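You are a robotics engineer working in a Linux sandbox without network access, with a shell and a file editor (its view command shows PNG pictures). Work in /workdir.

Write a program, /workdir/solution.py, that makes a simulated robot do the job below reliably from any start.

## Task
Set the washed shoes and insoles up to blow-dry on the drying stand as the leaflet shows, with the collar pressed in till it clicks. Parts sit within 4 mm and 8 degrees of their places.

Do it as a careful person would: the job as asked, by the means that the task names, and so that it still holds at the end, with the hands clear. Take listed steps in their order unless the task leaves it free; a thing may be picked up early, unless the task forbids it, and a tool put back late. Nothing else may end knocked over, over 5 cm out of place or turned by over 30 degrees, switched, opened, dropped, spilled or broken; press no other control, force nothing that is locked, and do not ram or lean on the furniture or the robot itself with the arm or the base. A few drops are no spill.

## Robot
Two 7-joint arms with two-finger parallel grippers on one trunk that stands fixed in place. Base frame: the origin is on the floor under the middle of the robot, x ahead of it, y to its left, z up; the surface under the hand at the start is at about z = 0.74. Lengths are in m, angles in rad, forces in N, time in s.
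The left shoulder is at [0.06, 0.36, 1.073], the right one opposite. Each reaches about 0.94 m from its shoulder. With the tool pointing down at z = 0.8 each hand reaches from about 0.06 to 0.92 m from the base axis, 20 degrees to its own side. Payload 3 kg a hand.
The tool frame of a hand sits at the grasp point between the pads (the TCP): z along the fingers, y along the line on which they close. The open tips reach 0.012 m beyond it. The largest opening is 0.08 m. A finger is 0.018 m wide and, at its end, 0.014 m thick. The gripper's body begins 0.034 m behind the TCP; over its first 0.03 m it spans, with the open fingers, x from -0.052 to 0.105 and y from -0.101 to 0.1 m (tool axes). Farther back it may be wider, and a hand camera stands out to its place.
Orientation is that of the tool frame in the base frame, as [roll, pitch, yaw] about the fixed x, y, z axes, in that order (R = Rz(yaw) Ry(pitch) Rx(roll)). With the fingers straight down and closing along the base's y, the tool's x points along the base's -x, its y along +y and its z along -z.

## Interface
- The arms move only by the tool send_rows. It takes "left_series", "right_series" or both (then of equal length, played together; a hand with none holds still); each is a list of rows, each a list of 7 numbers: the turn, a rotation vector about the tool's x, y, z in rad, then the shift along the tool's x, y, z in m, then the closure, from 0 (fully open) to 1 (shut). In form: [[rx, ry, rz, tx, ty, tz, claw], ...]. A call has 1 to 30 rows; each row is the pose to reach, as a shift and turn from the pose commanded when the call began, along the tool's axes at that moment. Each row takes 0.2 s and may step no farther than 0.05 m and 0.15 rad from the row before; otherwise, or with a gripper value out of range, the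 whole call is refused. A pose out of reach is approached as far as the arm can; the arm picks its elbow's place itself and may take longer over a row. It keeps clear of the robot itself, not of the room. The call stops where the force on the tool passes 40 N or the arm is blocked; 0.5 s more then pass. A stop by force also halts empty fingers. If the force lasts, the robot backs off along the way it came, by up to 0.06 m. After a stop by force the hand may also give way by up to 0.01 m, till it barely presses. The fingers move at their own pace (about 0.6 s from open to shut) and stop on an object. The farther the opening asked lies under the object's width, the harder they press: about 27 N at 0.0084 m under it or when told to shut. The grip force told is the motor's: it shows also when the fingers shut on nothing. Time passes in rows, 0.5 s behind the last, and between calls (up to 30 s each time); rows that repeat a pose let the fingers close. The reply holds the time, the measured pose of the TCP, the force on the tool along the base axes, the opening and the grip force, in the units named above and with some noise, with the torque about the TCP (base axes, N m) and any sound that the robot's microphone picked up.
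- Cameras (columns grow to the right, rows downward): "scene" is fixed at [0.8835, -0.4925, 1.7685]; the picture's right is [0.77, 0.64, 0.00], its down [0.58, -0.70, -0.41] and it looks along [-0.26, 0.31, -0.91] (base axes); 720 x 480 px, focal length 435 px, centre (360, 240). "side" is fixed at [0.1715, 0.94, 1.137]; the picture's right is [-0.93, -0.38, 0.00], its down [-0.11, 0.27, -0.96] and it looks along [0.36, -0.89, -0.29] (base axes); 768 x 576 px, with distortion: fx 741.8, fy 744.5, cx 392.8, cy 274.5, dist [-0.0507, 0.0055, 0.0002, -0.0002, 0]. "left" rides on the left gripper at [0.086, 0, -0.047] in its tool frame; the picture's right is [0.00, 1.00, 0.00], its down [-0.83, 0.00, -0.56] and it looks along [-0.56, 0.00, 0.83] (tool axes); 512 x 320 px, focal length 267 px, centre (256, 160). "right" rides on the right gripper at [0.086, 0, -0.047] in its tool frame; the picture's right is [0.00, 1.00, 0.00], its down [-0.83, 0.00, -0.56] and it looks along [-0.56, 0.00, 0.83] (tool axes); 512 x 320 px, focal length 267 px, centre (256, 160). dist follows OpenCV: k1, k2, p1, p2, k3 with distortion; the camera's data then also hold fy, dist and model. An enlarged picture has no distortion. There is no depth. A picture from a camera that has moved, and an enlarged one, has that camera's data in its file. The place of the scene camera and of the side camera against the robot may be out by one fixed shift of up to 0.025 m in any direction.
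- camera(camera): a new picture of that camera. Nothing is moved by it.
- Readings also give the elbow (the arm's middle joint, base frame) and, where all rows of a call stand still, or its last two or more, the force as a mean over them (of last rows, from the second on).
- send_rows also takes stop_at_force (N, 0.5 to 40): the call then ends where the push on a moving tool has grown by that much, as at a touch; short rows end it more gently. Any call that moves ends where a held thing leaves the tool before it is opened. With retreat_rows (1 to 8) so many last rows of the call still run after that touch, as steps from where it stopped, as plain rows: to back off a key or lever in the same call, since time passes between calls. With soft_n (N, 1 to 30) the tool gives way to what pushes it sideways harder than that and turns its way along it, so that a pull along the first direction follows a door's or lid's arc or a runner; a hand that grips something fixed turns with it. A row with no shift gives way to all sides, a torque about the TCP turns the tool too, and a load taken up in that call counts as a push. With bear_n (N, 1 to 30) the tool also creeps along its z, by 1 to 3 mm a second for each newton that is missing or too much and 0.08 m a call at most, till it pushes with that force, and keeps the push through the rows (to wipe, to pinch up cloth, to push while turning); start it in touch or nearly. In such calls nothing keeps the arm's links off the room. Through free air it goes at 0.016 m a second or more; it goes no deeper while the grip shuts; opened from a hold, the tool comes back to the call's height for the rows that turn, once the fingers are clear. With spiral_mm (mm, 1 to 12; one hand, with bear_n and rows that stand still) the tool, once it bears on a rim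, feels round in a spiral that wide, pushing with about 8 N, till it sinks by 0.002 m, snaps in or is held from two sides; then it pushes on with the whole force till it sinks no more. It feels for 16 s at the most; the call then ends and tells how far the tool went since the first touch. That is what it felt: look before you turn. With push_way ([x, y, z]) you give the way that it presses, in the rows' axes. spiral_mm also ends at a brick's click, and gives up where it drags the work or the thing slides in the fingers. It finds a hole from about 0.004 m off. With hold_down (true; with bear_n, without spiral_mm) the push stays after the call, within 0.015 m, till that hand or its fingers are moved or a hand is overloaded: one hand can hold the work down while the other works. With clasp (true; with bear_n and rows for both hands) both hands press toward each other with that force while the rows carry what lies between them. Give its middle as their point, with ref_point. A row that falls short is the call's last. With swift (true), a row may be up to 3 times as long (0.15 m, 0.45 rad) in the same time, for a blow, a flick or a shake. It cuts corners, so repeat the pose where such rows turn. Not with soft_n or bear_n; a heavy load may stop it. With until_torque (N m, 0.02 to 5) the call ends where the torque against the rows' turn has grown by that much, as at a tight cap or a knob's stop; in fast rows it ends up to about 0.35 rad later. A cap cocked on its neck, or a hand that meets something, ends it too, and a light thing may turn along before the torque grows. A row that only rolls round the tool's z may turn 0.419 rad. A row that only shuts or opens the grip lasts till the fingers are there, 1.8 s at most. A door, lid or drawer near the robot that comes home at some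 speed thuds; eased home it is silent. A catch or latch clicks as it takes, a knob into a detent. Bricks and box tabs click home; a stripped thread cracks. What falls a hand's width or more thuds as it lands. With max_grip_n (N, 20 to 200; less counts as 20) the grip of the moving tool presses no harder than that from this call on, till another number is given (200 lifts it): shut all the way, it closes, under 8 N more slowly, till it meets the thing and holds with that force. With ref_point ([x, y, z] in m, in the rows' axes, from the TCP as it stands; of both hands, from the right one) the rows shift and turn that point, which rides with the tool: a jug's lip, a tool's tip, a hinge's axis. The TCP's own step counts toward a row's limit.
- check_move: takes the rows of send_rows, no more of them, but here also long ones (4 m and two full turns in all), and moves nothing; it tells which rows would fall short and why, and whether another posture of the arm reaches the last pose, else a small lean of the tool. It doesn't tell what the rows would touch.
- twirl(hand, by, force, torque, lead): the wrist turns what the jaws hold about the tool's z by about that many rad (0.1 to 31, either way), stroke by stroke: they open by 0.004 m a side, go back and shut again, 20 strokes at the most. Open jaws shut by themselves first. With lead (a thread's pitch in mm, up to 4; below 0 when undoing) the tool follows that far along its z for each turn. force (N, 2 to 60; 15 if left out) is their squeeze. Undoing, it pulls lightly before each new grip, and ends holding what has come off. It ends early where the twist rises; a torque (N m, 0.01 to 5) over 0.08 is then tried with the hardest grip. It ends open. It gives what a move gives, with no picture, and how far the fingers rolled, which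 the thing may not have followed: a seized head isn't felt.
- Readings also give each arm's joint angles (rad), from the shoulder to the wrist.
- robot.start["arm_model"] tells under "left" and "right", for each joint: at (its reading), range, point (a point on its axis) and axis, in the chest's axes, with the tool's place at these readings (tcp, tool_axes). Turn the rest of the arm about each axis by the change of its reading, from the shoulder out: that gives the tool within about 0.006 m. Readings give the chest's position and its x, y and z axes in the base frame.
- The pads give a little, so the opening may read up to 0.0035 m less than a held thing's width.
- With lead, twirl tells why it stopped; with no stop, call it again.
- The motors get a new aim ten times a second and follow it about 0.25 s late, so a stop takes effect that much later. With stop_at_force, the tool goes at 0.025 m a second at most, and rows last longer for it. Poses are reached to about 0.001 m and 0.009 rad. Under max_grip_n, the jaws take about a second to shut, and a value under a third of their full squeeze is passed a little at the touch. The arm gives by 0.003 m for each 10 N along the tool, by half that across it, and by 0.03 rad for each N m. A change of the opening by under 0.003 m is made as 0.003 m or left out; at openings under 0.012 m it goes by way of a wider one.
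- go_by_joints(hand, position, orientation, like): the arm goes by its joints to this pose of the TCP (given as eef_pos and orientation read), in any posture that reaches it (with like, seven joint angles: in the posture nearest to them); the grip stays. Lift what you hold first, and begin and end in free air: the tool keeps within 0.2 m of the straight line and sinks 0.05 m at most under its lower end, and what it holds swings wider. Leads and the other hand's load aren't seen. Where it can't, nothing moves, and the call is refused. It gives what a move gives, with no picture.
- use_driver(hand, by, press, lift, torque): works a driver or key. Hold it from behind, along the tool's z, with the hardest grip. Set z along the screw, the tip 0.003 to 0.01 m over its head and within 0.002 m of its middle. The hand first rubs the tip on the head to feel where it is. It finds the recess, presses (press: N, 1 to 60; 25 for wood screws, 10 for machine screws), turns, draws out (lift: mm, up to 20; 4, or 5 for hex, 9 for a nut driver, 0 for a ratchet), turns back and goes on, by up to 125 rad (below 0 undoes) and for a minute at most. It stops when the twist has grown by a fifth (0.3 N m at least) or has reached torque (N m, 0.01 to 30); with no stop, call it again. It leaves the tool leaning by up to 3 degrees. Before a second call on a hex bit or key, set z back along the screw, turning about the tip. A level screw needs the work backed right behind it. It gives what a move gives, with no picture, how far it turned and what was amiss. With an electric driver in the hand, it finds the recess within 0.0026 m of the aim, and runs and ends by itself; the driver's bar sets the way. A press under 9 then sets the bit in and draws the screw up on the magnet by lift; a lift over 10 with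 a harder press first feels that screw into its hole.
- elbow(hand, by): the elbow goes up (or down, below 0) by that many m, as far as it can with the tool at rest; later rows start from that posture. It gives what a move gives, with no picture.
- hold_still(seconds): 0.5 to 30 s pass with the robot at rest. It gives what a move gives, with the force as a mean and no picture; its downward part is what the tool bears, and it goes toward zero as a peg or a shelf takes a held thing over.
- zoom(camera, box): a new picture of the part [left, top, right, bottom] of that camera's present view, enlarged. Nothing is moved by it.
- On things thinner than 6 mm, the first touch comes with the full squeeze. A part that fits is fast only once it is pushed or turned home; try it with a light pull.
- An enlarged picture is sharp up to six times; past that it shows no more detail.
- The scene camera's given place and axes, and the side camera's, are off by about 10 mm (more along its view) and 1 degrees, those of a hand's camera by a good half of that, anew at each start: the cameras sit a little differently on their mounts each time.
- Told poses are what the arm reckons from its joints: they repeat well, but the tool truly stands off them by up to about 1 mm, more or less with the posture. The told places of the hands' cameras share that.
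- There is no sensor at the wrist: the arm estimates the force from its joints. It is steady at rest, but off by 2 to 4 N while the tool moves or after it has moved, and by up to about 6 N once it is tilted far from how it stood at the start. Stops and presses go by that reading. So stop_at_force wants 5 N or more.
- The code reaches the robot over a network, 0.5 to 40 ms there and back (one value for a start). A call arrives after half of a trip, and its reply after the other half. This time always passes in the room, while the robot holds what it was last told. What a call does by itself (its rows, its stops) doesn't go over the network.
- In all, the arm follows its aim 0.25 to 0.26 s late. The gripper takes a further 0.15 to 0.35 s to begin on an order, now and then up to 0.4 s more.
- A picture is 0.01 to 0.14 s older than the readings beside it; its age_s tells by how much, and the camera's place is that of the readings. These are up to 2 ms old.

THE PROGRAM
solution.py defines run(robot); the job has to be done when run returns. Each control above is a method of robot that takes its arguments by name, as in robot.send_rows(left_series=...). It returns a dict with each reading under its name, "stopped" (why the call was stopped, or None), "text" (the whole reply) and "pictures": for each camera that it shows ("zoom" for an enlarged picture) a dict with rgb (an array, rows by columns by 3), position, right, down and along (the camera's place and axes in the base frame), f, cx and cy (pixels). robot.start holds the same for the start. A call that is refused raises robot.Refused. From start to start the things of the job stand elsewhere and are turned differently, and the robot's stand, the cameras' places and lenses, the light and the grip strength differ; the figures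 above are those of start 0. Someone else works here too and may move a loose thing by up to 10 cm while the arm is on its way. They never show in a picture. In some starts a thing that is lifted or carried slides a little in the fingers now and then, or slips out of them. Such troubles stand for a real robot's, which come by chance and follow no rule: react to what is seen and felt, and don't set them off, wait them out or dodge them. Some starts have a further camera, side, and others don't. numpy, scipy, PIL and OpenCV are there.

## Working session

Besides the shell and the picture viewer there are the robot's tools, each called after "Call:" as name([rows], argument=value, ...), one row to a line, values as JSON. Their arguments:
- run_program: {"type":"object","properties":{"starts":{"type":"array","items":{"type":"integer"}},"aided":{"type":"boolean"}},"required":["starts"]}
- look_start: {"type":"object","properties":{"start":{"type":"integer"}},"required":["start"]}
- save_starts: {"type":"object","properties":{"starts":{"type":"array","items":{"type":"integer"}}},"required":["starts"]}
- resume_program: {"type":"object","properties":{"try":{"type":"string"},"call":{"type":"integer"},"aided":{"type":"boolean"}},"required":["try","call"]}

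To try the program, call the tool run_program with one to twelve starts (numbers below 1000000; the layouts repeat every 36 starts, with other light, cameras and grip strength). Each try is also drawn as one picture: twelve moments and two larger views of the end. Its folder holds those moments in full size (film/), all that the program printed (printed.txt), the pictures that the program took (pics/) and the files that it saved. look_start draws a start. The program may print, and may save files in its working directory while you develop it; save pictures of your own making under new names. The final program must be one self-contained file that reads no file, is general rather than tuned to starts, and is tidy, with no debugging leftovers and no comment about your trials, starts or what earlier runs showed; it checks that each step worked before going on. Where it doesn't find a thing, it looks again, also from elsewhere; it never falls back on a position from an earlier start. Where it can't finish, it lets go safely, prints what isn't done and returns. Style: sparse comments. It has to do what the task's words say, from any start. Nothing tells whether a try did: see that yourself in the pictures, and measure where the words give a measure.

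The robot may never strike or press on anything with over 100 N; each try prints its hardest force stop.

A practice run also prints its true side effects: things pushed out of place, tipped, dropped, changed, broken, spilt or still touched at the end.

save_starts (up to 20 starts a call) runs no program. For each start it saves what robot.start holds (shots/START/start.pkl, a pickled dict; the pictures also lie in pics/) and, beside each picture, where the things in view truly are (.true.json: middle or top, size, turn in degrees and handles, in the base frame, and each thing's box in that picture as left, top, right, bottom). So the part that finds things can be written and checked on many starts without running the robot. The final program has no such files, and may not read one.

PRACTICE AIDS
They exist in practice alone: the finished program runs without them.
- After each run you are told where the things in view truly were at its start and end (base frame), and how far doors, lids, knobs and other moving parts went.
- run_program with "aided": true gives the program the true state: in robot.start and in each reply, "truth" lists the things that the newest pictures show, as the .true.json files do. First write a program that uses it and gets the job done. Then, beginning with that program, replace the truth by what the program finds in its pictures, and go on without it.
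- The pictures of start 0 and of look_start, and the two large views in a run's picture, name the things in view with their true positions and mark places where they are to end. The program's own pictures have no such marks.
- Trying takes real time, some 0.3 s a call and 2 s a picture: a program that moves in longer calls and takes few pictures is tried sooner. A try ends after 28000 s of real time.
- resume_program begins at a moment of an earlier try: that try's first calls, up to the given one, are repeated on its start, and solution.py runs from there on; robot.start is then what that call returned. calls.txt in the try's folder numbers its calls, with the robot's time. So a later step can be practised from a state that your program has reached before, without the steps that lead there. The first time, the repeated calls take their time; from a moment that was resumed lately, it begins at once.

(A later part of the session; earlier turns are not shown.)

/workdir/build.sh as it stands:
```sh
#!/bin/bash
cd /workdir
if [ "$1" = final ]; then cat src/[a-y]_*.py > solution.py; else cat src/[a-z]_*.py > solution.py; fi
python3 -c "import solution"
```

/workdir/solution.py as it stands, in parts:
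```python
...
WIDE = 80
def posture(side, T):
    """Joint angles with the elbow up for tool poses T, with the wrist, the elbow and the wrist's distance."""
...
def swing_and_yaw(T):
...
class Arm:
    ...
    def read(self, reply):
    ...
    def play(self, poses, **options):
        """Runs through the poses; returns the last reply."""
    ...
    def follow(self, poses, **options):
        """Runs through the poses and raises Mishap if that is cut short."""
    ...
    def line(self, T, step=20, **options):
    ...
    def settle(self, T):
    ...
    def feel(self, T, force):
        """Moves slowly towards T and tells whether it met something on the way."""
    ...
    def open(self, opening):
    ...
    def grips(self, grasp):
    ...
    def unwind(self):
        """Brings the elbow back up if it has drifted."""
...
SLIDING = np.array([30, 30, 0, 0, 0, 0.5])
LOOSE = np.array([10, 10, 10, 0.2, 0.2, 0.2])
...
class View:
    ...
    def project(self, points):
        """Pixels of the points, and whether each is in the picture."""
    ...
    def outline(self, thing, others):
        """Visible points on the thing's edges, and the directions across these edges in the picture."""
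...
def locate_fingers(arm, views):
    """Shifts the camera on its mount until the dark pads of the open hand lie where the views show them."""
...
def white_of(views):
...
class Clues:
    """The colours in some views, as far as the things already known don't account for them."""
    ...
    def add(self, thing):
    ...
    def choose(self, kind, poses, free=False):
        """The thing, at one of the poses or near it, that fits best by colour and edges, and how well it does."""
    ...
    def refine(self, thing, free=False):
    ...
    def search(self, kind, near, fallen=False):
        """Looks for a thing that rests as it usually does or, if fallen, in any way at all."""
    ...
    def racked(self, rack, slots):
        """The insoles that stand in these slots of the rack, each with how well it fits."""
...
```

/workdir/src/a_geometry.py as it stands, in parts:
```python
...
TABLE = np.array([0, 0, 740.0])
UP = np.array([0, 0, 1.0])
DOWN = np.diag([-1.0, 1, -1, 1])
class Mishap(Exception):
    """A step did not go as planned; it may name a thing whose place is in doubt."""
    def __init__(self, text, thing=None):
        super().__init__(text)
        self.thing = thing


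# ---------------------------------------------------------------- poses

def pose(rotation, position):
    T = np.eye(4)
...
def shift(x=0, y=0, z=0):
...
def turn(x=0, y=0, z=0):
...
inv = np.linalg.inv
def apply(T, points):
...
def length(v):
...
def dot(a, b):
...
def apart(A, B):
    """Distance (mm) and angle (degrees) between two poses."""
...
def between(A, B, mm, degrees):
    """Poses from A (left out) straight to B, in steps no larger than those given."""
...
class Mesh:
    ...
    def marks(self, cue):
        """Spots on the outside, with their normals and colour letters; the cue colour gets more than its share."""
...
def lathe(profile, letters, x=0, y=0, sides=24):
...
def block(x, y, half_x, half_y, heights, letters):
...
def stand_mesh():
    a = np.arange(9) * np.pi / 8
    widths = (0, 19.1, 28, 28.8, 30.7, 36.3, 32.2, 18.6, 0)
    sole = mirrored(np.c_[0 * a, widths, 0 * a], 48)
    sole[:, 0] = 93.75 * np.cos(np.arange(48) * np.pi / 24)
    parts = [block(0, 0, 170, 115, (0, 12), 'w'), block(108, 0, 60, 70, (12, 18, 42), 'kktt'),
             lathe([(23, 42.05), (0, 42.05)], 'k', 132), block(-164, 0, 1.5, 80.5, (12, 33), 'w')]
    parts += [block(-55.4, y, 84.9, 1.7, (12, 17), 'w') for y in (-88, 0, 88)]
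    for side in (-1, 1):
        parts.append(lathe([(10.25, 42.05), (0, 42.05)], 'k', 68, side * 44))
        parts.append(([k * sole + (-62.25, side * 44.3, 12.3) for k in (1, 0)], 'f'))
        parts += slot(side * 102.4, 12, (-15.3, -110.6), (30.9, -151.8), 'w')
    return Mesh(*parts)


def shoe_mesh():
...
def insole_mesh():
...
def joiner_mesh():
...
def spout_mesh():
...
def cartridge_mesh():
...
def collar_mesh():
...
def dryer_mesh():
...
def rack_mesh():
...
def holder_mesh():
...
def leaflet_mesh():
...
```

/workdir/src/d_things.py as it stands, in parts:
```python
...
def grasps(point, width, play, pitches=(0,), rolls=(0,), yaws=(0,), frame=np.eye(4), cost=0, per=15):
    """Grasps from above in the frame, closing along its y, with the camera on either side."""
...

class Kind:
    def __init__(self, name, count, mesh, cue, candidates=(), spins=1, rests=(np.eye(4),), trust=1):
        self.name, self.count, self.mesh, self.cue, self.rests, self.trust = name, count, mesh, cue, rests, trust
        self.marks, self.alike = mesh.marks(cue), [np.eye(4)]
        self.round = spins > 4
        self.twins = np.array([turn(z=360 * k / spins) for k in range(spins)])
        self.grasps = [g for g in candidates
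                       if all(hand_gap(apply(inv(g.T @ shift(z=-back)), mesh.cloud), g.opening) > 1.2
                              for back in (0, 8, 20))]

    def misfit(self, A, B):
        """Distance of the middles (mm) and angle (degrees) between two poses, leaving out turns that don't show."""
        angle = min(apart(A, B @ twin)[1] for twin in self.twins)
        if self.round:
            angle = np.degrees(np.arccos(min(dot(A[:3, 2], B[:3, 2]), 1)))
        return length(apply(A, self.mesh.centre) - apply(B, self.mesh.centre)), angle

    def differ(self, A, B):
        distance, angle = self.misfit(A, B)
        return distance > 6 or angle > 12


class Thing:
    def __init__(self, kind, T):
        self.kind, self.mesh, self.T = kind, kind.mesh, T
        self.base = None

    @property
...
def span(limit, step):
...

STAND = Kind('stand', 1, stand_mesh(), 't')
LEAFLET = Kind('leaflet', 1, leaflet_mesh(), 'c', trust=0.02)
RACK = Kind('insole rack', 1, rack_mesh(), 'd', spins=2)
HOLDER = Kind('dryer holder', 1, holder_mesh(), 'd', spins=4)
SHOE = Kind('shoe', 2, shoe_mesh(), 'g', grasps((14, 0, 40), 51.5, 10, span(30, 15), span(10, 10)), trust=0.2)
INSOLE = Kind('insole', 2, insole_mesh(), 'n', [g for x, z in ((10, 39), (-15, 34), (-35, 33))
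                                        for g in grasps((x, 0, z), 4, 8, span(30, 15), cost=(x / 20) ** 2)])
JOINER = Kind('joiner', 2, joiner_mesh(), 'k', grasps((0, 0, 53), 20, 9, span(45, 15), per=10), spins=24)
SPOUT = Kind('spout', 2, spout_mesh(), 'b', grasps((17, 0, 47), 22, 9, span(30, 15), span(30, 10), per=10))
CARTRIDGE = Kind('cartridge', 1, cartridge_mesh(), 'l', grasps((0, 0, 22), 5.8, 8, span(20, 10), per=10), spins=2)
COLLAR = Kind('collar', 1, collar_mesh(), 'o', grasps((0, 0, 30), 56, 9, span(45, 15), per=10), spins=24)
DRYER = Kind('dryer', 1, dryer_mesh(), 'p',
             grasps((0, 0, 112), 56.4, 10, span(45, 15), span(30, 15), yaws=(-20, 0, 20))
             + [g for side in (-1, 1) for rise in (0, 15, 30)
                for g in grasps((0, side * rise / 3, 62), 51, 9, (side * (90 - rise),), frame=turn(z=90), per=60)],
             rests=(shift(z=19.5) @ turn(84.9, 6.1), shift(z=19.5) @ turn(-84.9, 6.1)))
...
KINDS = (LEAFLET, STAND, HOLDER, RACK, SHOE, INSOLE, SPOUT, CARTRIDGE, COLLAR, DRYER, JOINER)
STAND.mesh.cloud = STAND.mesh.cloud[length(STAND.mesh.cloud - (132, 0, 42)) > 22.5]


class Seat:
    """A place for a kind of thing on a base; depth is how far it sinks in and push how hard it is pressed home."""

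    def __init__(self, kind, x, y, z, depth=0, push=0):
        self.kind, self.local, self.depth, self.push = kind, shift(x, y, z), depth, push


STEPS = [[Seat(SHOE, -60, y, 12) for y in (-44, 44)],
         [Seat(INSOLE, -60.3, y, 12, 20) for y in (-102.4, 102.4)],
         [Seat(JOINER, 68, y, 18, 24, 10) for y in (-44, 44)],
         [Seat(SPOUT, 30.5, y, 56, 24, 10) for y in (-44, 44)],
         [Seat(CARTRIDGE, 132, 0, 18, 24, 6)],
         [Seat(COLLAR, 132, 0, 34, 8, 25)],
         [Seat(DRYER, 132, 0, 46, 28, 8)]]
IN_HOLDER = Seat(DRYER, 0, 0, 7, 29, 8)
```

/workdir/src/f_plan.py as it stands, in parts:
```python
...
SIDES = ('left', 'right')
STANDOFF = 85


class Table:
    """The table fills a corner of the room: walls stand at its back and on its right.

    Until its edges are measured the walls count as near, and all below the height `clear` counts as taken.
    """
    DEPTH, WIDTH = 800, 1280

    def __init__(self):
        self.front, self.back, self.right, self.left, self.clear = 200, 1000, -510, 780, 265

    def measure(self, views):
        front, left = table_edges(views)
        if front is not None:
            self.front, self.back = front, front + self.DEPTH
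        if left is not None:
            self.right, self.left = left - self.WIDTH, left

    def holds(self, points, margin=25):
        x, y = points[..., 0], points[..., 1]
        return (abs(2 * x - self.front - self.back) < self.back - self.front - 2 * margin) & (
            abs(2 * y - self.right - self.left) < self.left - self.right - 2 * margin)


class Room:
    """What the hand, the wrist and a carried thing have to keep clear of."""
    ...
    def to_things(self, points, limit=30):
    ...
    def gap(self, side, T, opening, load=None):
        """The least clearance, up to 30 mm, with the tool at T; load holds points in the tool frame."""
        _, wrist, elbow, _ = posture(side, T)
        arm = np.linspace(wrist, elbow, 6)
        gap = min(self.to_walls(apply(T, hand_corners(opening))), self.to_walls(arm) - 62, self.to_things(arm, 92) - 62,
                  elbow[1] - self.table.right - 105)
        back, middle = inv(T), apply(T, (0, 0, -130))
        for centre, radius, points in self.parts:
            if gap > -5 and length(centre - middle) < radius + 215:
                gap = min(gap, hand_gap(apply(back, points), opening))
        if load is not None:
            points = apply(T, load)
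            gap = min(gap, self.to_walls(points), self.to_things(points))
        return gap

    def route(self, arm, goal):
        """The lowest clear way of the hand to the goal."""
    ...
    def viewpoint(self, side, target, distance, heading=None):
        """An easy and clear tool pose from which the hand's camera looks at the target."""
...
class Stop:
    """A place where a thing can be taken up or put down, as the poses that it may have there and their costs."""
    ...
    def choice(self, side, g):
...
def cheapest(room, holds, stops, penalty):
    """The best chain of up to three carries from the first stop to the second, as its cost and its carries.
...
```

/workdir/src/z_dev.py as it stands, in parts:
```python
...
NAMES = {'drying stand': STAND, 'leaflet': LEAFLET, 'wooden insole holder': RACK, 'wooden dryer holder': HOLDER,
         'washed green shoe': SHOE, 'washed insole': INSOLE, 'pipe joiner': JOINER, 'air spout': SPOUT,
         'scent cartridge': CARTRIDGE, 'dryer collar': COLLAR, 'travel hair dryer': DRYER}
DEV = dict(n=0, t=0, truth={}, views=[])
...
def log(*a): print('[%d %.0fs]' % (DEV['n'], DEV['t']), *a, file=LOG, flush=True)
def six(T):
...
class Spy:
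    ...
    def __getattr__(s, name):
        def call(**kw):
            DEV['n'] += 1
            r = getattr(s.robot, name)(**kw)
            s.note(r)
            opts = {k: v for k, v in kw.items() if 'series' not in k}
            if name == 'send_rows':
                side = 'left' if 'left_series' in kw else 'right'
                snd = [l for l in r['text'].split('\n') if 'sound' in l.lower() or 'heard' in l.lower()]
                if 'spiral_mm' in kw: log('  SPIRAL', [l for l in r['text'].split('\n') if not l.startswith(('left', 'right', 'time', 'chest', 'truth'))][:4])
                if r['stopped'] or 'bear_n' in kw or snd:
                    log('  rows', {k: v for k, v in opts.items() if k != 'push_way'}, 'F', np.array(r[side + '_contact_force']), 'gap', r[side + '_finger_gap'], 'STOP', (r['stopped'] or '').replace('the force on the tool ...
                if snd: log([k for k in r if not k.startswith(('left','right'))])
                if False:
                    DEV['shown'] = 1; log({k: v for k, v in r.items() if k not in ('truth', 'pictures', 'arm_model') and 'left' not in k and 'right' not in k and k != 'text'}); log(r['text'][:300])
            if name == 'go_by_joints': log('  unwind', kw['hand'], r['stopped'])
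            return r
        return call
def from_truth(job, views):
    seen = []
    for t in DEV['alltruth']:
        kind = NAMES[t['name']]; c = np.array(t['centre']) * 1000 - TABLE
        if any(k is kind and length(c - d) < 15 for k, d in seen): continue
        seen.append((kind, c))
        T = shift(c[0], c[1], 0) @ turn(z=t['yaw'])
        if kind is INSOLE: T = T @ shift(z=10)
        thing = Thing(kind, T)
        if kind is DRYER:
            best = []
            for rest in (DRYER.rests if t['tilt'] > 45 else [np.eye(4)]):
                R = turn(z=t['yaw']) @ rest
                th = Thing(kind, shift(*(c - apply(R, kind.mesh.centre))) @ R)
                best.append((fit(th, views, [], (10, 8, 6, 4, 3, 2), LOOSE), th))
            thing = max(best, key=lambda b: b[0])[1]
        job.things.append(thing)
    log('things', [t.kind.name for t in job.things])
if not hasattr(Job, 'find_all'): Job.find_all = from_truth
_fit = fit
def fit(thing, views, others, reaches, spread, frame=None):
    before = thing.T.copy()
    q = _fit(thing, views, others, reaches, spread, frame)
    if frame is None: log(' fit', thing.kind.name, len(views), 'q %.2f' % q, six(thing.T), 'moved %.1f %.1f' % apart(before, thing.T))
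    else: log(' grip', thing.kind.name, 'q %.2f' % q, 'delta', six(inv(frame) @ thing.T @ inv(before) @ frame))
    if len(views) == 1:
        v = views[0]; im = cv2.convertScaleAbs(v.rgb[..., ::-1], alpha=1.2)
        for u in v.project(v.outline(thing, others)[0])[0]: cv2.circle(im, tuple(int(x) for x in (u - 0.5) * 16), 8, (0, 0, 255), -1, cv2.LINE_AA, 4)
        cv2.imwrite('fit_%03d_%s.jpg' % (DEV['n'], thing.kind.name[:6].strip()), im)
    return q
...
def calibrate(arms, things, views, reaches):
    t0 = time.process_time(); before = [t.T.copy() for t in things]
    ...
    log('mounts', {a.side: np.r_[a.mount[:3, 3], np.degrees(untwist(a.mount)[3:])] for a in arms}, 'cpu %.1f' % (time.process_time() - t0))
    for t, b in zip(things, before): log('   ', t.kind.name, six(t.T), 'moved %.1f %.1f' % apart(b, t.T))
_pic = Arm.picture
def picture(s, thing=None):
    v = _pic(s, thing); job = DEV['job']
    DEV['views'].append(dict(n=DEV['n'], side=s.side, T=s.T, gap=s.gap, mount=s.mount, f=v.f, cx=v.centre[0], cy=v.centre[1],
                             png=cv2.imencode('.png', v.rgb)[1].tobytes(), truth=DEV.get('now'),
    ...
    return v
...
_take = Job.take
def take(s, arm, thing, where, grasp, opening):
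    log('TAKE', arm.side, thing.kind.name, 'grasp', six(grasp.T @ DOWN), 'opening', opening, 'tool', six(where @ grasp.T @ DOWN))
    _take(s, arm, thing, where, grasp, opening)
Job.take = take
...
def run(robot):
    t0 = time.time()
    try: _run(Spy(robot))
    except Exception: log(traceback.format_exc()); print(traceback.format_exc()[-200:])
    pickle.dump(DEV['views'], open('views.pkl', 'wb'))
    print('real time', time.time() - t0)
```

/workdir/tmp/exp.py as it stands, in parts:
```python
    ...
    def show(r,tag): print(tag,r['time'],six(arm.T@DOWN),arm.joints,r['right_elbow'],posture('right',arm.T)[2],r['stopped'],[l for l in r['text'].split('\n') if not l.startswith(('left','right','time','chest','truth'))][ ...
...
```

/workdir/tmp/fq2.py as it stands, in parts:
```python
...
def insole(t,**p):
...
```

```bash
cd /workdir && python3 - <<'E'
p='/workdir/src/a_geometry.py'; s=open(p).read()
s=s.replace("""    parts = [block(0, 0, 170, 115, (0, 12), 'w'), block(108, 0, 60, 70, (12, 18, 42), 'kktt'),
             lathe([(23, 42.05), (0, 42.05)], 'k', 132), block(-164, 0, 1.5, 80.5, (12, 33), 'w')]
""","""    corners = np.array([(168, -70, 0), (168, 70, 0), (48, 70, 0), (48, -70, 0), (168, -70, 0)])
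    box = np.roll(np.vstack([np.linspace(a, b, 6, endpoint=False) for a, b in zip(corners, corners[1:])]), -3, 0)
    well = lathe([(23, 42), (23, 18.1), (0, 18.1)], '', 132)[0]
    parts = [block(0, 0, 170, 115, (0, 12), 'w'), ([box + z * UP for z in (12, 18, 42)] + well, 'kttkk'),
             block(-164, 0, 1.5, 80.5, (12, 33), 'w')]
""")
open(p,'w').write(s)
p='/workdir/src/d_things.py'; s=open(p).read()
s=s.replace("STAND.mesh.cloud = STAND.mesh.cloud[length(STAND.mesh.cloud - (132, 0, 42)) > 22.5]\n","")
s=s.replace("        self.base = None\n","")
s=s.replace("def __init__(self, name, count, mesh, cue, candidates","def __init__(self, name, count, mesh, cue, needs, candidates").replace("        self.marks, self.alike =","        self.needs, self.marks, self.alike = needs,").replace("needs, mesh.marks","needs, mesh.marks")
for k,v in (("stand_mesh(), 't'",0.9),("leaflet_mesh(), 'c'",0.65),("rack_mesh(), 'd'",0.65),("holder_mesh(), 'd'",0.8),("shoe_mesh(), 'g'",0.8),("insole_mesh(), 'n'",0.7),("joiner_mesh(), 'k'",0.95),("spout_mesh(), 'b'",0.85),("cartridge_mesh(), 'l'",0.95),("collar_mesh(), 'o'",0.95),("dryer_mesh(), 'p'",0.9)):
    assert k in s; s=s.replace(k,k+", %s"%v)
s=s.replace('''class Kind:
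''','''class Kind:
    """cue is the colour that gives a thing away, and needs the least score of a sighting."""

''')
s=s.replace("""    def __init__(self, kind, x, y, z, depth=0, push=0):
        self.kind, self.local, self.depth, self.push = kind, shift(x, y, z), depth, push
""","""    def __init__(self, kind, x, y, z, depth=0, push=0, leeway=(3.4, 7)):
        self.kind, self.local, self.depth, self.push, self.leeway = kind, shift(x, y, z), depth, push, leeway
""").replace("Seat(SHOE, -60, y, 12)","Seat(SHOE, -60, y, 12, leeway=(2.5, 3))")
s=s.replace("IN_HOLDER =","SEATS = [seat for seats in STEPS for seat in seats]\nIN_HOLDER =")
open(p,'w').write(s)
p='/workdir/src/f_plan.py'; s=open(p).read()
s=s.replace("800, 1280","830, 1280")
s=s.replace("STANDOFF = 85\n","""STANDOFF = 85
PARK = {'left': shift(420, 500, 380) @ turn(z=-90) @ DOWN, 'right': shift(480, -400, 380) @ turn(z=-90) @ DOWN}


def other_side(side):
    return SIDES[side == 'left']


def bulk(side, T):
    \"\"\"Middles of balls of 65 mm radius that fill the hand and the forearm.\"\"\"
    _, wrist, elbow, _ = posture(side, T)
    hand = [(0, 45, -50), (0, -45, -50), (55, 0, -65), (0, 0, -130), (0, 0, -207)]
    return np.vstack([np.linspace(wrist, elbow, 6), apply(T, hand)])


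def between_arms(balls, others):
    return length(balls[:, None] - others).min() - 130


PARKED = {side: bulk(side, PARK[side]) for side in SIDES}
""")
s=s.replace("""        _, wrist, elbow, _ = posture(side, T)
        arm = np.linspace(wrist, elbow, 6)
        gap = min(""","""        balls = bulk(side, T)
        arm = balls[:6]
        gap = min(""").replace("elbow[1] - self.table.right - 105)","arm[5, 1] - self.table.right - 105, between_arms(balls, PARKED[other_side(side)]))")
open(p,'w').write(s)
E
cat > src/g_job.py <<'E'


# ---------------------------------------------------------------- knowing where things are

NARROWING = (6, 4, 2.5, 1.5, 1, 1)
NEAR = (14, 25)


class Scene:
    """The arms, the things on the table and the ways to keep track of them."""

    def __init__(self, robot):
        self.arms = {side: Arm(robot, side) for side in SIDES}
        self.table, self.things = Table(), []

    def all(self, kind):
        return [thing for thing in self.things if thing.kind is kind]

    def others(self, *things):
        return [other for other in self.things if other not in things]

    def held(self):
        return [arm.held for arm in self.arms.values() if arm.held]

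    def missing(self):
        return [kind for kind in KINDS if len(self.all(kind)) < kind.count]

    def room(self, *without):
        return Room(self.others(*without), self.table)

    @property
    def stand(self):
        return self.all(STAND)[0]

    def sitter(self, seat, leeway):
        """The thing that rests within the leeway (mm, degrees) of the seat, if any."""
        for thing in self.others(*self.held()):
            if thing.kind is seat.kind and np.less(seat.kind.misfit(thing.T, self.stand.T @ seat.local), leeway).all():
                return thing

    def go(self, arm, T):
        arm.follow(self.room(arm.held).route(arm, T))

    def park(self, arm):
        if apart(arm.T, PARK[arm.side])[0] > 20:
            self.go(arm, PARK[arm.side])
            arm.unwind()

    def use(self, side):
        self.park(self.arms[other_side(side)])
        return self.arms[side]

    def views(self, side, spots, distance, headings=(None,)):
        """Pictures of those spots that the hand can get a look at."""
        arm, views = self.use(side), []
        arm.opening = WIDE
        for spot, heading in itertools.product(spots, headings):
            T = self.room().viewpoint(side, np.array(spot, float), distance, heading)[1]
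            if T is not None:
                self.go(arm, T)
                if T[2, 3] > 200:
                    arm.unwind()
                views.append(arm.picture())
        return views

    def overview(self, side, offset=0):
        sign = 1 if side == 'left' else -1
        spots = [(x + offset, sign * (y + offset), 0) for x, y in ((470, 130), (820, 130), (820, 400), (470, 400))]
        return self.views(side, spots, 430)

    def glances(self, spot, distance=300):
        """Pictures of the spot from three sides, by the empty hand that gets there best."""
        options = []
        for side in SIDES:
            cost, T = self.room().viewpoint(side, spot, distance)
            if T is not None and not self.arms[side].held:
                options.append((cost + length(T[:3, 3] - self.arms[side].T[:3, 3]) / 300, side, swing_and_yaw(T)[1]))
        if not options:
            return []
        _, side, yaw = min(options)
        return self.views(side, [spot], distance, np.degrees(yaw) + np.array([-65, 0, 65]))

    def survey(self):
        """Measures the table, finds the things and sets the hands' cameras right."""
        views, arms = [], list(self.arms.values())
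        for arm in arms:
            own = self.overview(arm.side)
            arm.white = white_of(own)
            locate_fingers(arm, own)
            if arm.side == 'left':
                self.table.measure(own)
            views += own
        self.find(views, (LEAFLET, STAND))
        if self.all(STAND):
            calibrate(arms, [self.stand], views, (8, 6, 4, 3, 2))
        self.find(views)
        self.seek(views)
        self.table.clear = 0
        for side, headings in (('right', (-50, 20, 90)), ('left', (-90, -20, 50))):
            views += self.views(side, [self.stand.middle], 330, headings)
        calibrate(arms, [self.stand], views, (6, 4, 3))
        for arm in arms:
            locate_fingers(arm, views)
        calibrate(arms, self.things, views, (6, 4, 2.5, 1.5, 1.5))

    def sightings(self, clues, kind, fallen):
        """The best guesses at one more thing of the kind, with their scores."""
        found = [clues.search(kind, self.table.holds)] if kind is not INSOLE else []
        for rack in self.all(RACK) if kind is INSOLE else ():
            found += clues.racked(rack, [y for y in (-20, 20) if all(
                length(apply(rack.T, (0, y, 41)) - insole.middle) > 15 for insole in self.all(INSOLE))])
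        for holder in self.all(HOLDER) if kind is DRYER else ():
            found.append(clues.choose(kind, holder.T @ IN_HOLDER.local @ SPINS))
        if fallen and kind.grasps:
            if self.all(STAND):
                seats = np.array([self.stand.T @ seat.local for seat in SEATS if seat.kind is kind])
                found += [clues.refine(Thing(kind, T @ alike)) for T in seats for alike in kind.alike]
            score, thing = clues.search(kind, self.table.holds, True)
            found.append((score - 0.08, thing))
        return found

    def find(self, views, kinds=KINDS, fallen=False):
        """Adds the missing things that the views show."""
        clues = Clues(views, self.others(*self.held()))
        for kind in kinds:
            misses = 0
            while kind in self.missing() and misses < 2:
                score, thing = max(self.sightings(clues, kind, fallen), key=first, default=(0, None))
                log('find', kind.name, round(score, 2), thing and six(thing.T))
                if score < kind.needs:
                    misses += 1
                else:
                    self.things.append(thing)
                    clues.add(thing)

    def seek(self, views):
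        """Looks over the whole table, and again from other places, as long as something is missing."""
        for offset in (-40, 50, 0):
            if not self.missing():
                return
            for side in SIDES:
                if not self.arms[side].held:
                    views = views[-10:] + self.overview(side, offset)
            self.find(views, fallen=True)
        if self.missing():
            raise Stuck(f'the {self.missing()[0].name} cannot be found')

    def track(self, thing, views, spread=None):
        """Fits the thing anew, with whatever is seated on it, and returns the share of its outline that is found."""
        riders = {self.sitter(seat, NEAR) for seat in SEATS} - {None} if thing.kind is STAND else ()
        before = thing.T
        if spread is None:
            spread = SLIDING if thing.spread is LOOSE and len(views) < 2 else thing.spread
        found = fit(thing, views, self.others(thing), NARROWING, spread)
        for rider in riders:
            rider.T = thing.T @ inv(before) @ rider.T
        return found

    def update(self, views):
        """Corrects the things that the views show well and forgets those that are gone."""
        for thing in self.others(*self.held(), *self.all(LEAFLET)):
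            spots, others = apply(thing.T, thing.kind.marks[0]), self.others(thing)
            good = [view for view in views if length(view.T[:3, 3] - thing.middle) < 520
                    and view.project(spots)[1].mean() > 0.6 and len(view.outline(thing, others)[0]) > 25]
            if len(good) > 1 and self.track(thing, good) < 0.42:
                self.things.remove(thing)

    def review(self, spot):
        """Takes a fresh look around the spot and finds whatever is no longer where it was."""
        views = self.glances(spot)
        self.update(views)
        if self.missing():
            known = list(self.things)
            self.table.clear = 90 if self.all(LEAFLET) else 265
            self.find(views, fallen=True)
            self.seek(views)
            self.table.clear = 0
            for thing in self.others(*known):
                self.things.remove(thing)
                self.find(self.glances(thing.middle, 150 + thing.mesh.radius), [thing.kind], True)


# ---------------------------------------------------------------- the job

class Job(Scene):
    def __init__(self, robot):
        super().__init__(robot)
        self.tries = dict.fromkeys(SEATS, 0)
        self.clicked = False

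    def filled(self, seat, patient=True):
        """Whether the seat holds its thing; after several tries a looser fit has to do."""
        if patient and self.tries[seat] > 3:
            return bool(self.sitter(seat, (7, 14)))
        return bool(self.sitter(seat, seat.leeway)) and (self.clicked or seat.kind is not COLLAR)

    def stations(self, thing, room):
        """Free places where the thing can be put down to be taken anew."""
        kind, stops = thing.kind, []
        spots = [(x, y) for x in range(420, 700, 45) for y in range(-360, 361, 45)]
        spots = [s for s in spots if room.to_things([(*s, 15)], 200) > thing.mesh.radius + 25]
        spots.sort(key=lambda s: abs(s[0] - 540) + abs(s[1]))
        chosen = []
        for spot in spots:
            if len(chosen) < 4 and all(length(np.subtract(spot, other)) > 120 for other in chosen):
                chosen.append(spot)
        yaws = (0,) if kind.round else range(0, 360 // len(kind.twins), 30)
        for spot, yaw, rest in itertools.product(chosen, yaws, kind.rests):
            T = turn(z=yaw) @ rest
            stops.append(Stop(kind, [shift(*(spot - apply(T, thing.mesh.centre)[:2])) @ T]))
        if kind is DRYER:
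            stops += [Stop(kind, [holder.T @ IN_HOLDER.local @ spin], seat=IN_HOLDER, base=holder)
                      for holder in self.all(HOLDER) for spin in SPINS]
        return stops

    def goal(self, seat):
        home = self.stand.T @ seat.local
        if seat.kind is not INSOLE:
            return Stop(seat.kind, [home], seat=seat, base=self.stand)
        leans = span(21, 3)
        sunk = np.minimum(20, 2.1 / np.tan(np.radians(abs(leans) + 0.01)))
        return Stop(INSOLE, [home @ shift(z=20 - d / 2) @ turn(x=a) @ shift(z=-d / 2) for a, d in zip(leans, sunk)],
                    (leans / 5) ** 2, seat, self.stand)

    def plan(self, thing, seat):
        kind, room = thing.kind, self.room(thing)
        source, goal = Stop(kind, [thing.T]), self.goal(seat)
        if kind is INSOLE and thing.upright:
            leans = span(15, 3)
            source = Stop(kind, [thing.level @ shift(z=10) @ turn(x=a) @ shift(z=-10) for a in leans], (leans / 3) ** 2)
        cost, carries = cheapest(room, kind.grasps, [source, goal], (0, 0))
        if cost > 28 and kind is not INSOLE:
            cost, carries = cheapest(room, kind.grasps, [source, goal, *self.stations(thing, room)], (0, 0))
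        return cost, carries

    def watch(self, arm, thing):
        """Fits the thing to a close picture, and raises Mishap if it isn't there."""
        view, fits = arm.picture(thing), []
        for T in [thing.T @ alike for alike in thing.kind.alike]:
            thing.T = T
            fits.append((self.track(thing, [view]), thing.T))
        found, thing.T = max(fits, key=first)
        if found < 0.5:
            raise Mishap(f'the {thing.kind.name} is not where it was', thing)

    def take(self, arm, thing, where, grasp, opening):
        """Grips the thing as if it lay at where; False if it has moved so far that a new plan is needed."""
        seen_as, T = inv(thing.T) @ where, where @ grasp.T
        arm.opening = opening
        self.go(arm, T @ shift(z=-STANDOFF))
        for look in range(6):
            self.watch(arm, thing)
            before, T = T, thing.T @ seen_as @ grasp.T
            if np.greater(apart(T, where @ grasp.T), (8, 8)).any():
                return False
            arm.line(T @ shift(z=-45 if look else -55))
            if look and np.less(apart(T, before), (2.5, 3)).all():
                break
        arm.settle(T @ shift(z=-45))
        if arm.feel(T, 9):
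            raise Mishap(f'the hand met something on its way to the {thing.kind.name}', thing)
        arm.open(0)
        arm.held, arm.grasp, arm.grip = thing, grasp, grasp.T
        if not arm.grips(grasp) or abs(arm.gap - grasp.width) > 6 or self.check_grip(arm) < 0.4:
            arm.held = None
            arm.open(opening)
            raise Mishap(f'the {thing.kind.name} is not well between the fingers', thing)
        return True

    def check_grip(self, arm):
        """Measures how the held thing sits in the fingers and returns the share of its outline that is found."""
        thing = arm.held
        spread = (0, 1, 0, 0, 0, 0) if thing.kind is INSOLE else (2, 1, 2, 0.01, 0.06, 0.01)
        view = arm.picture(thing)
        thing.T = arm.T @ inv(arm.grasp.T)
        found = fit(thing, [view], self.others(thing), NARROWING, spread, arm.T)
        arm.grip = inv(thing.T) @ arm.T
        return found

    def check_base(self, arm, base):
        if self.track(base, [arm.picture()], (2, 2, 0, 0, 0, 0.006)) < 0.45:
            raise Mishap(f'the {base.kind.name} is not where it was', base)

    def put(self, arm, stop, where, opening):
        """Carries the held thing to where, seats it and lets go."""
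        thing, seat, base = arm.held, stop.seat, stop.base
        depth = seat.depth if seat else 0
        local = inv(base.T) @ where if base else None
        way = where[:3, 2] if depth else UP

        def above(height):
            return shift(*(height * way)) @ (base.T @ local if base else where) @ arm.grip

        def left():
            return dot(arm.T[:3, 3] - above(0)[:3, 3], way)

        def bear(force, **options):
            return arm.play([arm.T] * 8, bear_n=force, push_way=(-way @ arm.T[:3, :3]).tolist(), **options)

        if np.less(apart(thing.T, where), NEAR).all() and left() < 4:
            arm.settle(above(2))
        else:
            arm.line(shift(z=35) @ arm.T, 8)
            self.go(arm, above(depth + 35))
            for height in (depth + 12, depth + (12 if thing.kind is INSOLE else 5)):
                if base:
                    self.check_base(arm, base)
                self.check_grip(arm)
                arm.settle(above(height))
        arm.feel(above(-3), 7)
        log('touch: left', round(left(), 1))
        if depth and left() > 5:
            bear(9, soft_n=5)
            log('bear: left', round(left(), 1), 'off', six(inv(above(left())) @ arm.T))
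        if depth and left() > 5 and thing.kind is not INSOLE:
            bear(9, spiral_mm=3)
            log('spiral: left', round(left(), 1), 'off', six(inv(above(left())) @ arm.T))
        if left() > (6 if depth else 9):
            arm.line(above(depth + 20), 8)
            raise Mishap(f'the {thing.kind.name} does not go down into its place')
        if thing.kind is COLLAR and seat:
            self.clicked |= any('snap' in bear(force)['text'] for force in (seat.push, 30, 30))
        elif seat and seat.push > 7:
            bear(seat.push)
        log('put: left', round(left(), 1))
        arm.held, thing.T = None, base.T @ (seat.local if thing.kind is INSOLE else local) if base else where
        arm.open(min(opening, arm.gap + 12))
        arm.line(arm.T @ shift(z=-STANDOFF), 12)
        if base:
            self.check_base(arm, base)
        self.watch(arm, thing)
        if base: log('placed', six(inv(base.T @ seat.local) @ thing.T), np.round(thing.kind.misfit(thing.T, base.T @ seat.local), 1))

    def bring(self, seats):
        """Makes one carry towards filling one of the seats."""
        kind = seats[0].kind
        settled = [self.sitter(seat, (7, 14)) for seat in SEATS if seat.kind is kind and seat not in seats]
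        things = [thing for thing in self.all(kind) if thing not in settled]
        seat = max(seats, key=lambda seat: (self.stand.T @ seat.local)[0, 3])
        for thing in list(things):
            spot = apply(inv(self.stand.T), thing.middle)
            if (abs(spot[:2]) < (170, 115)).all():
                things, seat = [thing], min(seats, key=lambda seat: length(seat.local[:3, 3] - spot))
        cost, carries, thing = min([(*self.plan(thing, seat), thing) for thing in things], key=first)
        log('plan', kind.name, round(cost, 1), len(carries))
        if not carries:
            raise Stuck(f'there is no way to bring the {kind.name} to its place')
        source, stop, side, g = carries[0]
        arm = self.use(SIDES[side])
        where, opening = source.choice(side, g)
        if self.take(arm, thing, where, kind.grasps[g], opening):
            self.tries[seat] += stop.seat is seat
            self.put(arm, stop, *stop.choice(side, g))

    def recover(self, mishap):
        """Backs away and takes stock."""
        busy = max(self.arms.values(), key=lambda arm: apart(arm.T, PARK[arm.side])[0])
        spot = (mishap.thing.middle if mishap.thing else busy.T[:3, 3]) * (1, 1, 0)
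        if mishap.thing in self.things:
            self.things.remove(mishap.thing)
        if busy.T[2, 3] < 150:
            busy.play(between(busy.T, shift(z=50) @ busy.T @ shift(z=-20), 12, 6), stop_at_force=15)
        self.review(spot)

    def undone(self, patient=True):
        """The seats of the first step that isn't finished."""
        steps = ([seat for seat in seats if not self.filled(seat, patient)] for seats in STEPS)
        return next(filter(None, steps), [])

    def work(self):
        self.survey()
        trouble, checked = None, False
        for _ in range(45):
            try:
                if trouble or self.missing():
                    mishap, trouble = trouble or Mishap('something is missing'), None
                    self.recover(mishap)
                elif self.undone():
                    checked = False
                    self.bring(self.undone())
                elif not checked:
                    self.review(self.stand.middle)
                    checked = True
                else:
                    break
            except Mishap as mishap:
                log('MISHAP', mishap)
                trouble = mishap
        for arm in self.arms.values():
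            self.park(arm)
        for seat in SEATS:
            t = self.sitter(seat, (30, 40)); log('END', seat.kind.name, t and np.round(seat.kind.misfit(t.T, self.stand.T @ seat.local), 1))


def run(robot):
    Job(robot).work()
E
python3 - <<'E'
p='/workdir/src/a_geometry.py'; s=open(p).read()
s=s.replace('''        self.thing = thing
''','''        self.thing = thing


class Stuck(Exception):
    """The job cannot go on."""
''')
open(p,'w').write(s)
p='/workdir/src/d_things.py'; s=open(p).read()
s=s.replace("IN_HOLDER = Seat(DRYER, 0, 0, 7, 29, 8)","IN_HOLDER = Seat(DRYER, 0, 0, 7, 29, 8)\nSPINS = np.array([turn(z=yaw) for yaw in range(0, 360, 15)])")
open(p,'w').write(s)
p='/workdir/src/z_dev.py'; s=open(p).read()
a=s.index("def from_truth"); b=s.index("_fit = fit")
s=s[:a]+s[b:]
s=s.replace("    _take(s, arm, thing, where, grasp, opening)","    return _take(s, arm, thing, where, grasp, opening)")
s=s.replace("    q = _fit(thing, views, others, reaches, spread, frame)\n","    q = _fit(thing, views, others, reaches, spread, frame)\n    if reaches is not NARROWING: return q\n")
s=s.replace("                if snd: log([k for k in r if not k.startswith(('left','right'))])\n","")
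s=s.replace("gap=s.gap, mount=s.mount,","gap=s.gap, mount=s.mount, white=s.white,")
s=s.replace("    for t, b in zip(things, before): log(","    for t, b in zip(things, before):\n      if max(apart(b, t.T)) > 2.5: log(")
open(p,'w').write(s)
E
./build.sh && ./py tmp/det.py 015_start0 | grep -v joiner; ./py -c "
from solution import *
for s in SIDES: print(posture(s,PARK[s])[0].round(2), posture(s,PARK[s])[2].round())"
```

```text
015_start0 215.0 655.0
  EXTRA cartridge     0.75 col 0.05 [500.   23.2] [564. 233.  11.] 0.5s
  ok    dryer         1.15 col 0.33 [6.8 4.2] [ 814. -380.   20.] 0.4s
8.131268739700317
[-0.37 -0.53  0.    2.47 -0.    1.21 -1.94] [-24. 327. 647.]
[-0.09 -0.42  0.    2.38  0.    1.18  1.48] [   7. -355.  655.]
```

```bash
cd /workdir && python3 - <<'E'
p='/workdir/src/z_dev.py'; s=open(p).read()
s=s.replace("""    pickle.dump(DEV['views']""","""    if 'truth' in robot.start:
        T = {}
        for t in robot.camera(camera='scene')['truth'] + DEV.get('now', []): T.setdefault((t['name'], tuple(t['centre'])), t)
        T = list(T.values()); st = [t for t in T if NAMES[t['name']] is STAND]; out = []
        if st:
            B = shift(*(np.array(st[0]['centre']) * 1000 - TABLE - (0, 0, 21))) @ turn(z=st[0]['yaw'])
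            for seat in SEATS:
                H = B @ seat.local; want = apply(H, seat.kind.mesh.centre)
                c = [(length(np.array(t['centre']) * 1000 - TABLE - want), k) for k, t in enumerate(T) if NAMES[t['name']] is seat.kind]
                if c:
                    d, k = min(c); t = T[k]; n = 180 if seat.kind is CARTRIDGE else 360
                    dy = 0 if seat.kind.round else (t['yaw'] - st[0]['yaw'] + n / 2) % n - n / 2
                    out.append('%s %.1f/%d/%d' % (seat.kind.name[:3], d, dy, t['tilt']))
                    log('TRUE', seat.kind.name, ((np.array(t['centre']) * 1000 - TABLE - want) @ B[:3, :3]).round(1), dy, t['tilt'])
                else: out.append(seat.kind.name[:3] + ' ?')
        print(' '.join(out)); log('TRUE', ' '.join(out))
    pickle.dump(DEV['views']""")
s=s.replace("    print('real time', time.time() - t0)","    print('real %.0f robot %.0f calls %d' % (time.time() - t0, DEV['t'], DEV['n']))")
s=s.replace("print(traceback.format_exc()[-200:])","print(traceback.format_exc()[-120:])")
open(p,'w').write(s)
E
./build.sh; cat > tools/sum.sh <<'E'
#!/bin/bash
# short summary of runs
for d in /workdir/runs/$1*; do echo "== $(basename $d) $(tail -1 $d/printed.txt)"; grep -E "MISHAP|Error|Stuck|TRUE [a-z]{3} |TRUTH off|thud|unwind" $d/log.txt | cut -c1-${2:-170}; done
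E
chmod +x tools/sum.sh
```

```text
(no output)
```

Call:
run_program(starts=[0,1,2,4], aided=true)

```text
start 0: the program ran to its end; ended at 595 s after 416 calls; force stops 0; side effects: none; picture: runs/019_start0/film.png
truly, at the start (base frame, m): drying stand middle [0.454, 0.006, 0.761], turned 167.0 degrees; washed green shoe middle [0.485, 0.389, 0.774], turned 102.0 degrees; washed insole middle [0.673, 0.359, 0.782], turned -83.0 degrees; pipe joiner middle [0.561, -0.199, 0.771], turned 19.0 degrees; air spout middle [0.573, -0.433, 0.768], turned -80.0 degrees; washed green shoe middle [0.514, 0.221, 0.774], turned 5.0 degrees; washed insole middle [0.712, 0.363, 0.782], turned -83.0 degrees; pipe joiner middle [0.362, -0.224, 0.771], turned -17.0 degrees; air spout middle [0.717, -0.106, 0.768], turned -76.0 degrees; scent cartridge middle [0.513, -0.264, 0.751], turned -13.0 degrees; travel hair dryer middle [0.813, -0.38, 0.761], turned 40.0 degrees; dryer collar middle [0.733, -0.447, 0.76], turned 90.0 degrees; wooden dryer holder middle [0.738, -0.24, 0.758], turned -90.0 degrees; wooden insole holder middle [0.694, 0.361, 0.76], turned -83.0 degrees; leaflet middle [0.894, 0.036, 0.873], turned -88.0 degrees
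truly, at the end (base frame, m): drying stand middle [0.458, 0.004, 0.761], turned 168.0 degrees; washed green shoe middle [0.524, 0.035, 0.786], turned 168.0 degrees; washed insole middle [0.501, -0.111, 0.784], turned 168.0 degrees; pipe joiner middle [0.383, -0.024, 0.789], turned 67.0 degrees; air spout middle [0.421, -0.033, 0.822], turned 168.0 degrees; washed green shoe middle [0.508, -0.051, 0.786], turned 168.0 degrees; washed insole middle [0.54, 0.092, 0.784], turned 168.0 degrees; pipe joiner middle [0.401, 0.061, 0.789], turned 20.0 degrees; air spout middle [0.44, 0.054, 0.822], turned 169.0 degrees; scent cartridge middle [0.328, 0.032, 0.769], turned 168.0 degrees; travel hair dryer middle [0.813, -0.38, 0.761], turned 40.0 degrees; dryer collar middle [0.328, 0.032, 0.794], turned 129.0 degrees
ere is no way to bring the {kind.name} to its place')
<run_path>.Stuck: there is no way to bring the dryer to its place

sho 1.5/0/0 sho 1.1/0/0 ins 1.8/0/3 ins 5.7/0/5 joi 0.4/0/2 joi 1.1/0/3 spo 3.7/1/4 spo 3.2/0/4 car 1.1/0/0 col 1.0/0/0 dry 679.7/-128/85
real 277 robot 593 calls 415

start 1: the program ran to its end; ended at 494 s after 364 calls; force stops 0; side effects: none; picture: runs/019_start1/film.png
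truly, at the start (base frame, m): drying stand middle [0.676, -0.043, 0.761], turned -94.0 degrees; washed green shoe middle [0.442, 0.276, 0.774], turned 86.0 degrees; washed insole middle [0.764, 0.294, 0.782], turned -93.0 degrees; pipe joiner middle [0.627, -0.291, 0.771], turned 7.0 degrees; air spout middle [0.588, -0.534, 0.768], turned -28.0 degrees; washed green shoe middle [0.639, 0.277, 0.774], turned -63.0 degrees; washed insole middle [0.804, 0.292, 0.782], turned -93.0 degrees; pipe joiner middle [0.45, -0.309, 0.771], turned 118.0 degrees; air spout middle [0.467, -0.064, 0.768], turned 178.0 degrees; scent cartridge middle [0.538, -0.296, 0.751], turned 53.0 degrees; travel hair dryer middle [0.765, -0.454, 0.761], turned 96.0 degrees; dryer collar middle [0.591, -0.429, 0.76], turned -85.0 degrees; wooden dryer holder middle [0.738, -0.29, 0.758], turned -90.0 degrees; wooden insole holder middle [0.785, 0.293, 0.76], turned -93.0 degrees; leaflet middle [0.917, -0.04, 0.873], turned -90.0 degrees
truly, at the end (base frame, m): drying stand middle [0.676, -0.043, 0.761], turned -94.0 degrees; washed green shoe middle [0.636, 0.02, 0.786], turned -94.0 degrees; washed insole middle [0.577, 0.024, 0.784], turned -94.0 degrees; pipe joiner middle [0.717, -0.113, 0.789], turned 30.0 degrees; air spout middle [0.632, -0.069, 0.822], turned -95.0 degrees; washed green shoe middle [0.724, 0.012, 0.786], turned -94.0 degrees; washed insole middle [0.781, 0.014, 0.784], turned -94.0 degrees; pipe joiner middle [0.629, -0.108, 0.789], turned 130.0 degrees; air spout middle [0.72, -0.074, 0.822], turned -94.0 degrees; scent cartridge middle [0.668, -0.176, 0.769], turned 86.0 degrees; travel hair dryer middle [0.765, -0.454, 0.761], turned 96.0 degrees; dryer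 collar middle [0.668, -0.175, 0.794], turned -55.0 degrees; wooden dryer holder middle [0.738, -0.29, 0.758], turned -90.0 degrees; leaflet middle [0.917, -0.04, 0.873], turned -90.0 degrees
ere is no way to bring the {kind.name} to its place')
<run_path>.Stuck: there is no way to bring the dryer to its place

sho 0.7/0/0 sho 1.4/0/0 ins 1.4/0/5 ins 4.1/0/3 joi 1.7/0/2 joi 2.1/0/3 spo 3.5/-1/4 spo 4.2/0/4 car 1.8/0/0 col 1.2/0/0 dry 274.4/-170/85
real 199 robot 494 calls 363

start 2: the program ran to its end; ended at 296 s after 172 calls; force stops 0; side effects: none; picture: runs/019_start2/film.png
truly, at the start (base frame, m): drying stand middle [0.727, -0.035, 0.761], turned -91.0 degrees; washed green shoe middle [0.507, 0.276, 0.774], turned -135.0 degrees; washed insole middle [0.816, 0.253, 0.782], turned -89.0 degrees; pipe joiner middle [0.454, -0.32, 0.771], turned -40.0 degrees; air spout middle [0.638, -0.35, 0.768], turned 144.0 degrees; washed green shoe middle [0.697, 0.286, 0.774], turned -69.0 degrees; washed insole middle [0.856, 0.254, 0.782], turned -89.0 degrees; pipe joiner middle [0.542, 0.037, 0.771], turned 123.0 degrees; air spout middle [0.887, -0.466, 0.768], turned 172.0 degrees; scent cartridge middle [0.638, -0.456, 0.751], turned -72.0 degrees; travel hair dryer middle [0.847, -0.333, 0.817], turned -82.0 degrees; dryer collar middle [0.516, -0.164, 0.76], turned -56.0 degrees; wooden insole holder middle [0.838, 0.253, 0.76], turned -89.0 degrees
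truly, at the end (base frame, m): drying stand middle [0.727, -0.035, 0.761], turned -91.0 degrees; washed green shoe middle [0.685, 0.025, 0.786], turned -91.0 degrees; washed insole middle [0.816, 0.253, 0.782], turned -89.0 degrees; pipe joiner middle [0.454, -0.32, 0.771], turned -40.0 degrees; air spout middle [0.638, -0.35, 0.768], turned 144.0 degrees; washed green shoe middle [0.773, 0.026, 0.786], turned -89.0 degrees; washed insole middle [0.856, 0.254, 0.782], turned -89.0 degrees; pipe joiner middle [0.542, 0.037, 0.771], turned 123.0 degrees; air spout middle [0.887, -0.466, 0.768], turned 172.0 degrees; scent cartridge middle [0.638, -0.456, 0.751], turned -72.0 degrees; travel hair dryer middle [0.847, -0.333, 0.817], turned -82.0 degrees; dryer collar middle [0.516, -0.164, 0.76], turned -56.0 degrees; wooden insole holder middle [0.838, 0.253, 0.76], turned -89.0 degrees; leaflet middle [1.005, 0.092, 0.873], turned -87.0 degrees; wooden dryer holder middle [0.84, -0.288, 0.758], turned -82.0 degrees
re is no way to bring the {kind.name} to its place')
<run_path>.Stuck: there is no way to bring the insole to its place

sho 1.1/0/0 sho 2.5/2/0 ins 295.3/2/3 ins 229.8/2/3 joi 198.1/0/0 joi 268.4/0/0 spo 294.3/-125/0 spo 318.2/-125/0 car 302.3/19/0 col 211.5/0/0 dry 178.6/9/2
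real 117 robot 296 calls 171

start 4: the program ran to its end; ended at 291 s after 196 calls; force stops 0; side effects: none; picture: runs/019_start4/film.png
truly, at the start (base frame, m): drying stand middle [0.749, -0.039, 0.761], turned -81.0 degrees; washed green shoe middle [0.601, 0.28, 0.774], turned 116.0 degrees; washed insole middle [0.822, 0.296, 0.782], turned -91.0 degrees; pipe joiner middle [0.551, -0.071, 0.771], turned -138.0 degrees; air spout middle [0.654, -0.336, 0.768], turned -71.0 degrees; washed green shoe middle [0.75, 0.288, 0.774], turned -84.0 degrees; washed insole middle [0.862, 0.295, 0.782], turned -91.0 degrees; pipe joiner middle [0.55, -0.388, 0.771], turned 38.0 degrees; air spout middle [0.736, -0.327, 0.768], turned -112.0 degrees; scent cartridge middle [0.436, -0.193, 0.751], turned 66.0 degrees; travel hair dryer middle [0.903, -0.373, 0.761], turned 73.0 degrees; dryer collar middle [0.755, -0.499, 0.76], turned -135.0 degrees
truly, at the end (base frame, m): drying stand middle [0.748, -0.039, 0.761], turned -81.0 degrees; washed green shoe middle [0.694, 0.011, 0.786], turned -81.0 degrees; washed insole middle [0.838, 0.037, 0.784], turned -81.0 degrees; pipe joiner middle [0.551, -0.071, 0.771], turned -138.0 degrees; air spout middle [0.654, -0.336, 0.768], turned -71.0 degrees; washed green shoe middle [0.783, 0.027, 0.786], turned -81.0 degrees; washed insole middle [0.403, 0.539, 0.742], turned -102.0 degrees; pipe joiner middle [0.55, -0.388, 0.771], turned 38.0 degrees; air spout middle [0.736, -0.327, 0.768], turned -112.0 degrees; scent cartridge middle [0.436, -0.193, 0.751], turned 66.0 degrees; travel hair dryer middle [0.903, -0.373, 0.761], turned 73.0 degrees; dryer collar middle [0.755, -0.499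, 0.76], turned -135.0 degrees; leaflet middle [1.024, -0.05, 0.873], turned -93.0 degrees; wooden dryer holder middle [0.838, -0.29, 0.758], turned -90.0 degrees; wooden insole holder middle [0.838, 0.295, 0.76], turned -91.0 degrees
re is no way to bring the {kind.name} to its place')
<run_path>.Stuck: there is no way to bring the insole to its place

sho 2.3/0/0 sho 1.0/0/0 ins 203.2/0/3 ins 1.9/0/3 joi 170.4/0/0 joi 253.3/0/0 spo 258.7/-31/0 spo 277.4/-31/0 car 334.0/-33/0 col 331.7/0/0 dry 226.7/154/85
real 124 robot 287 calls 195
```

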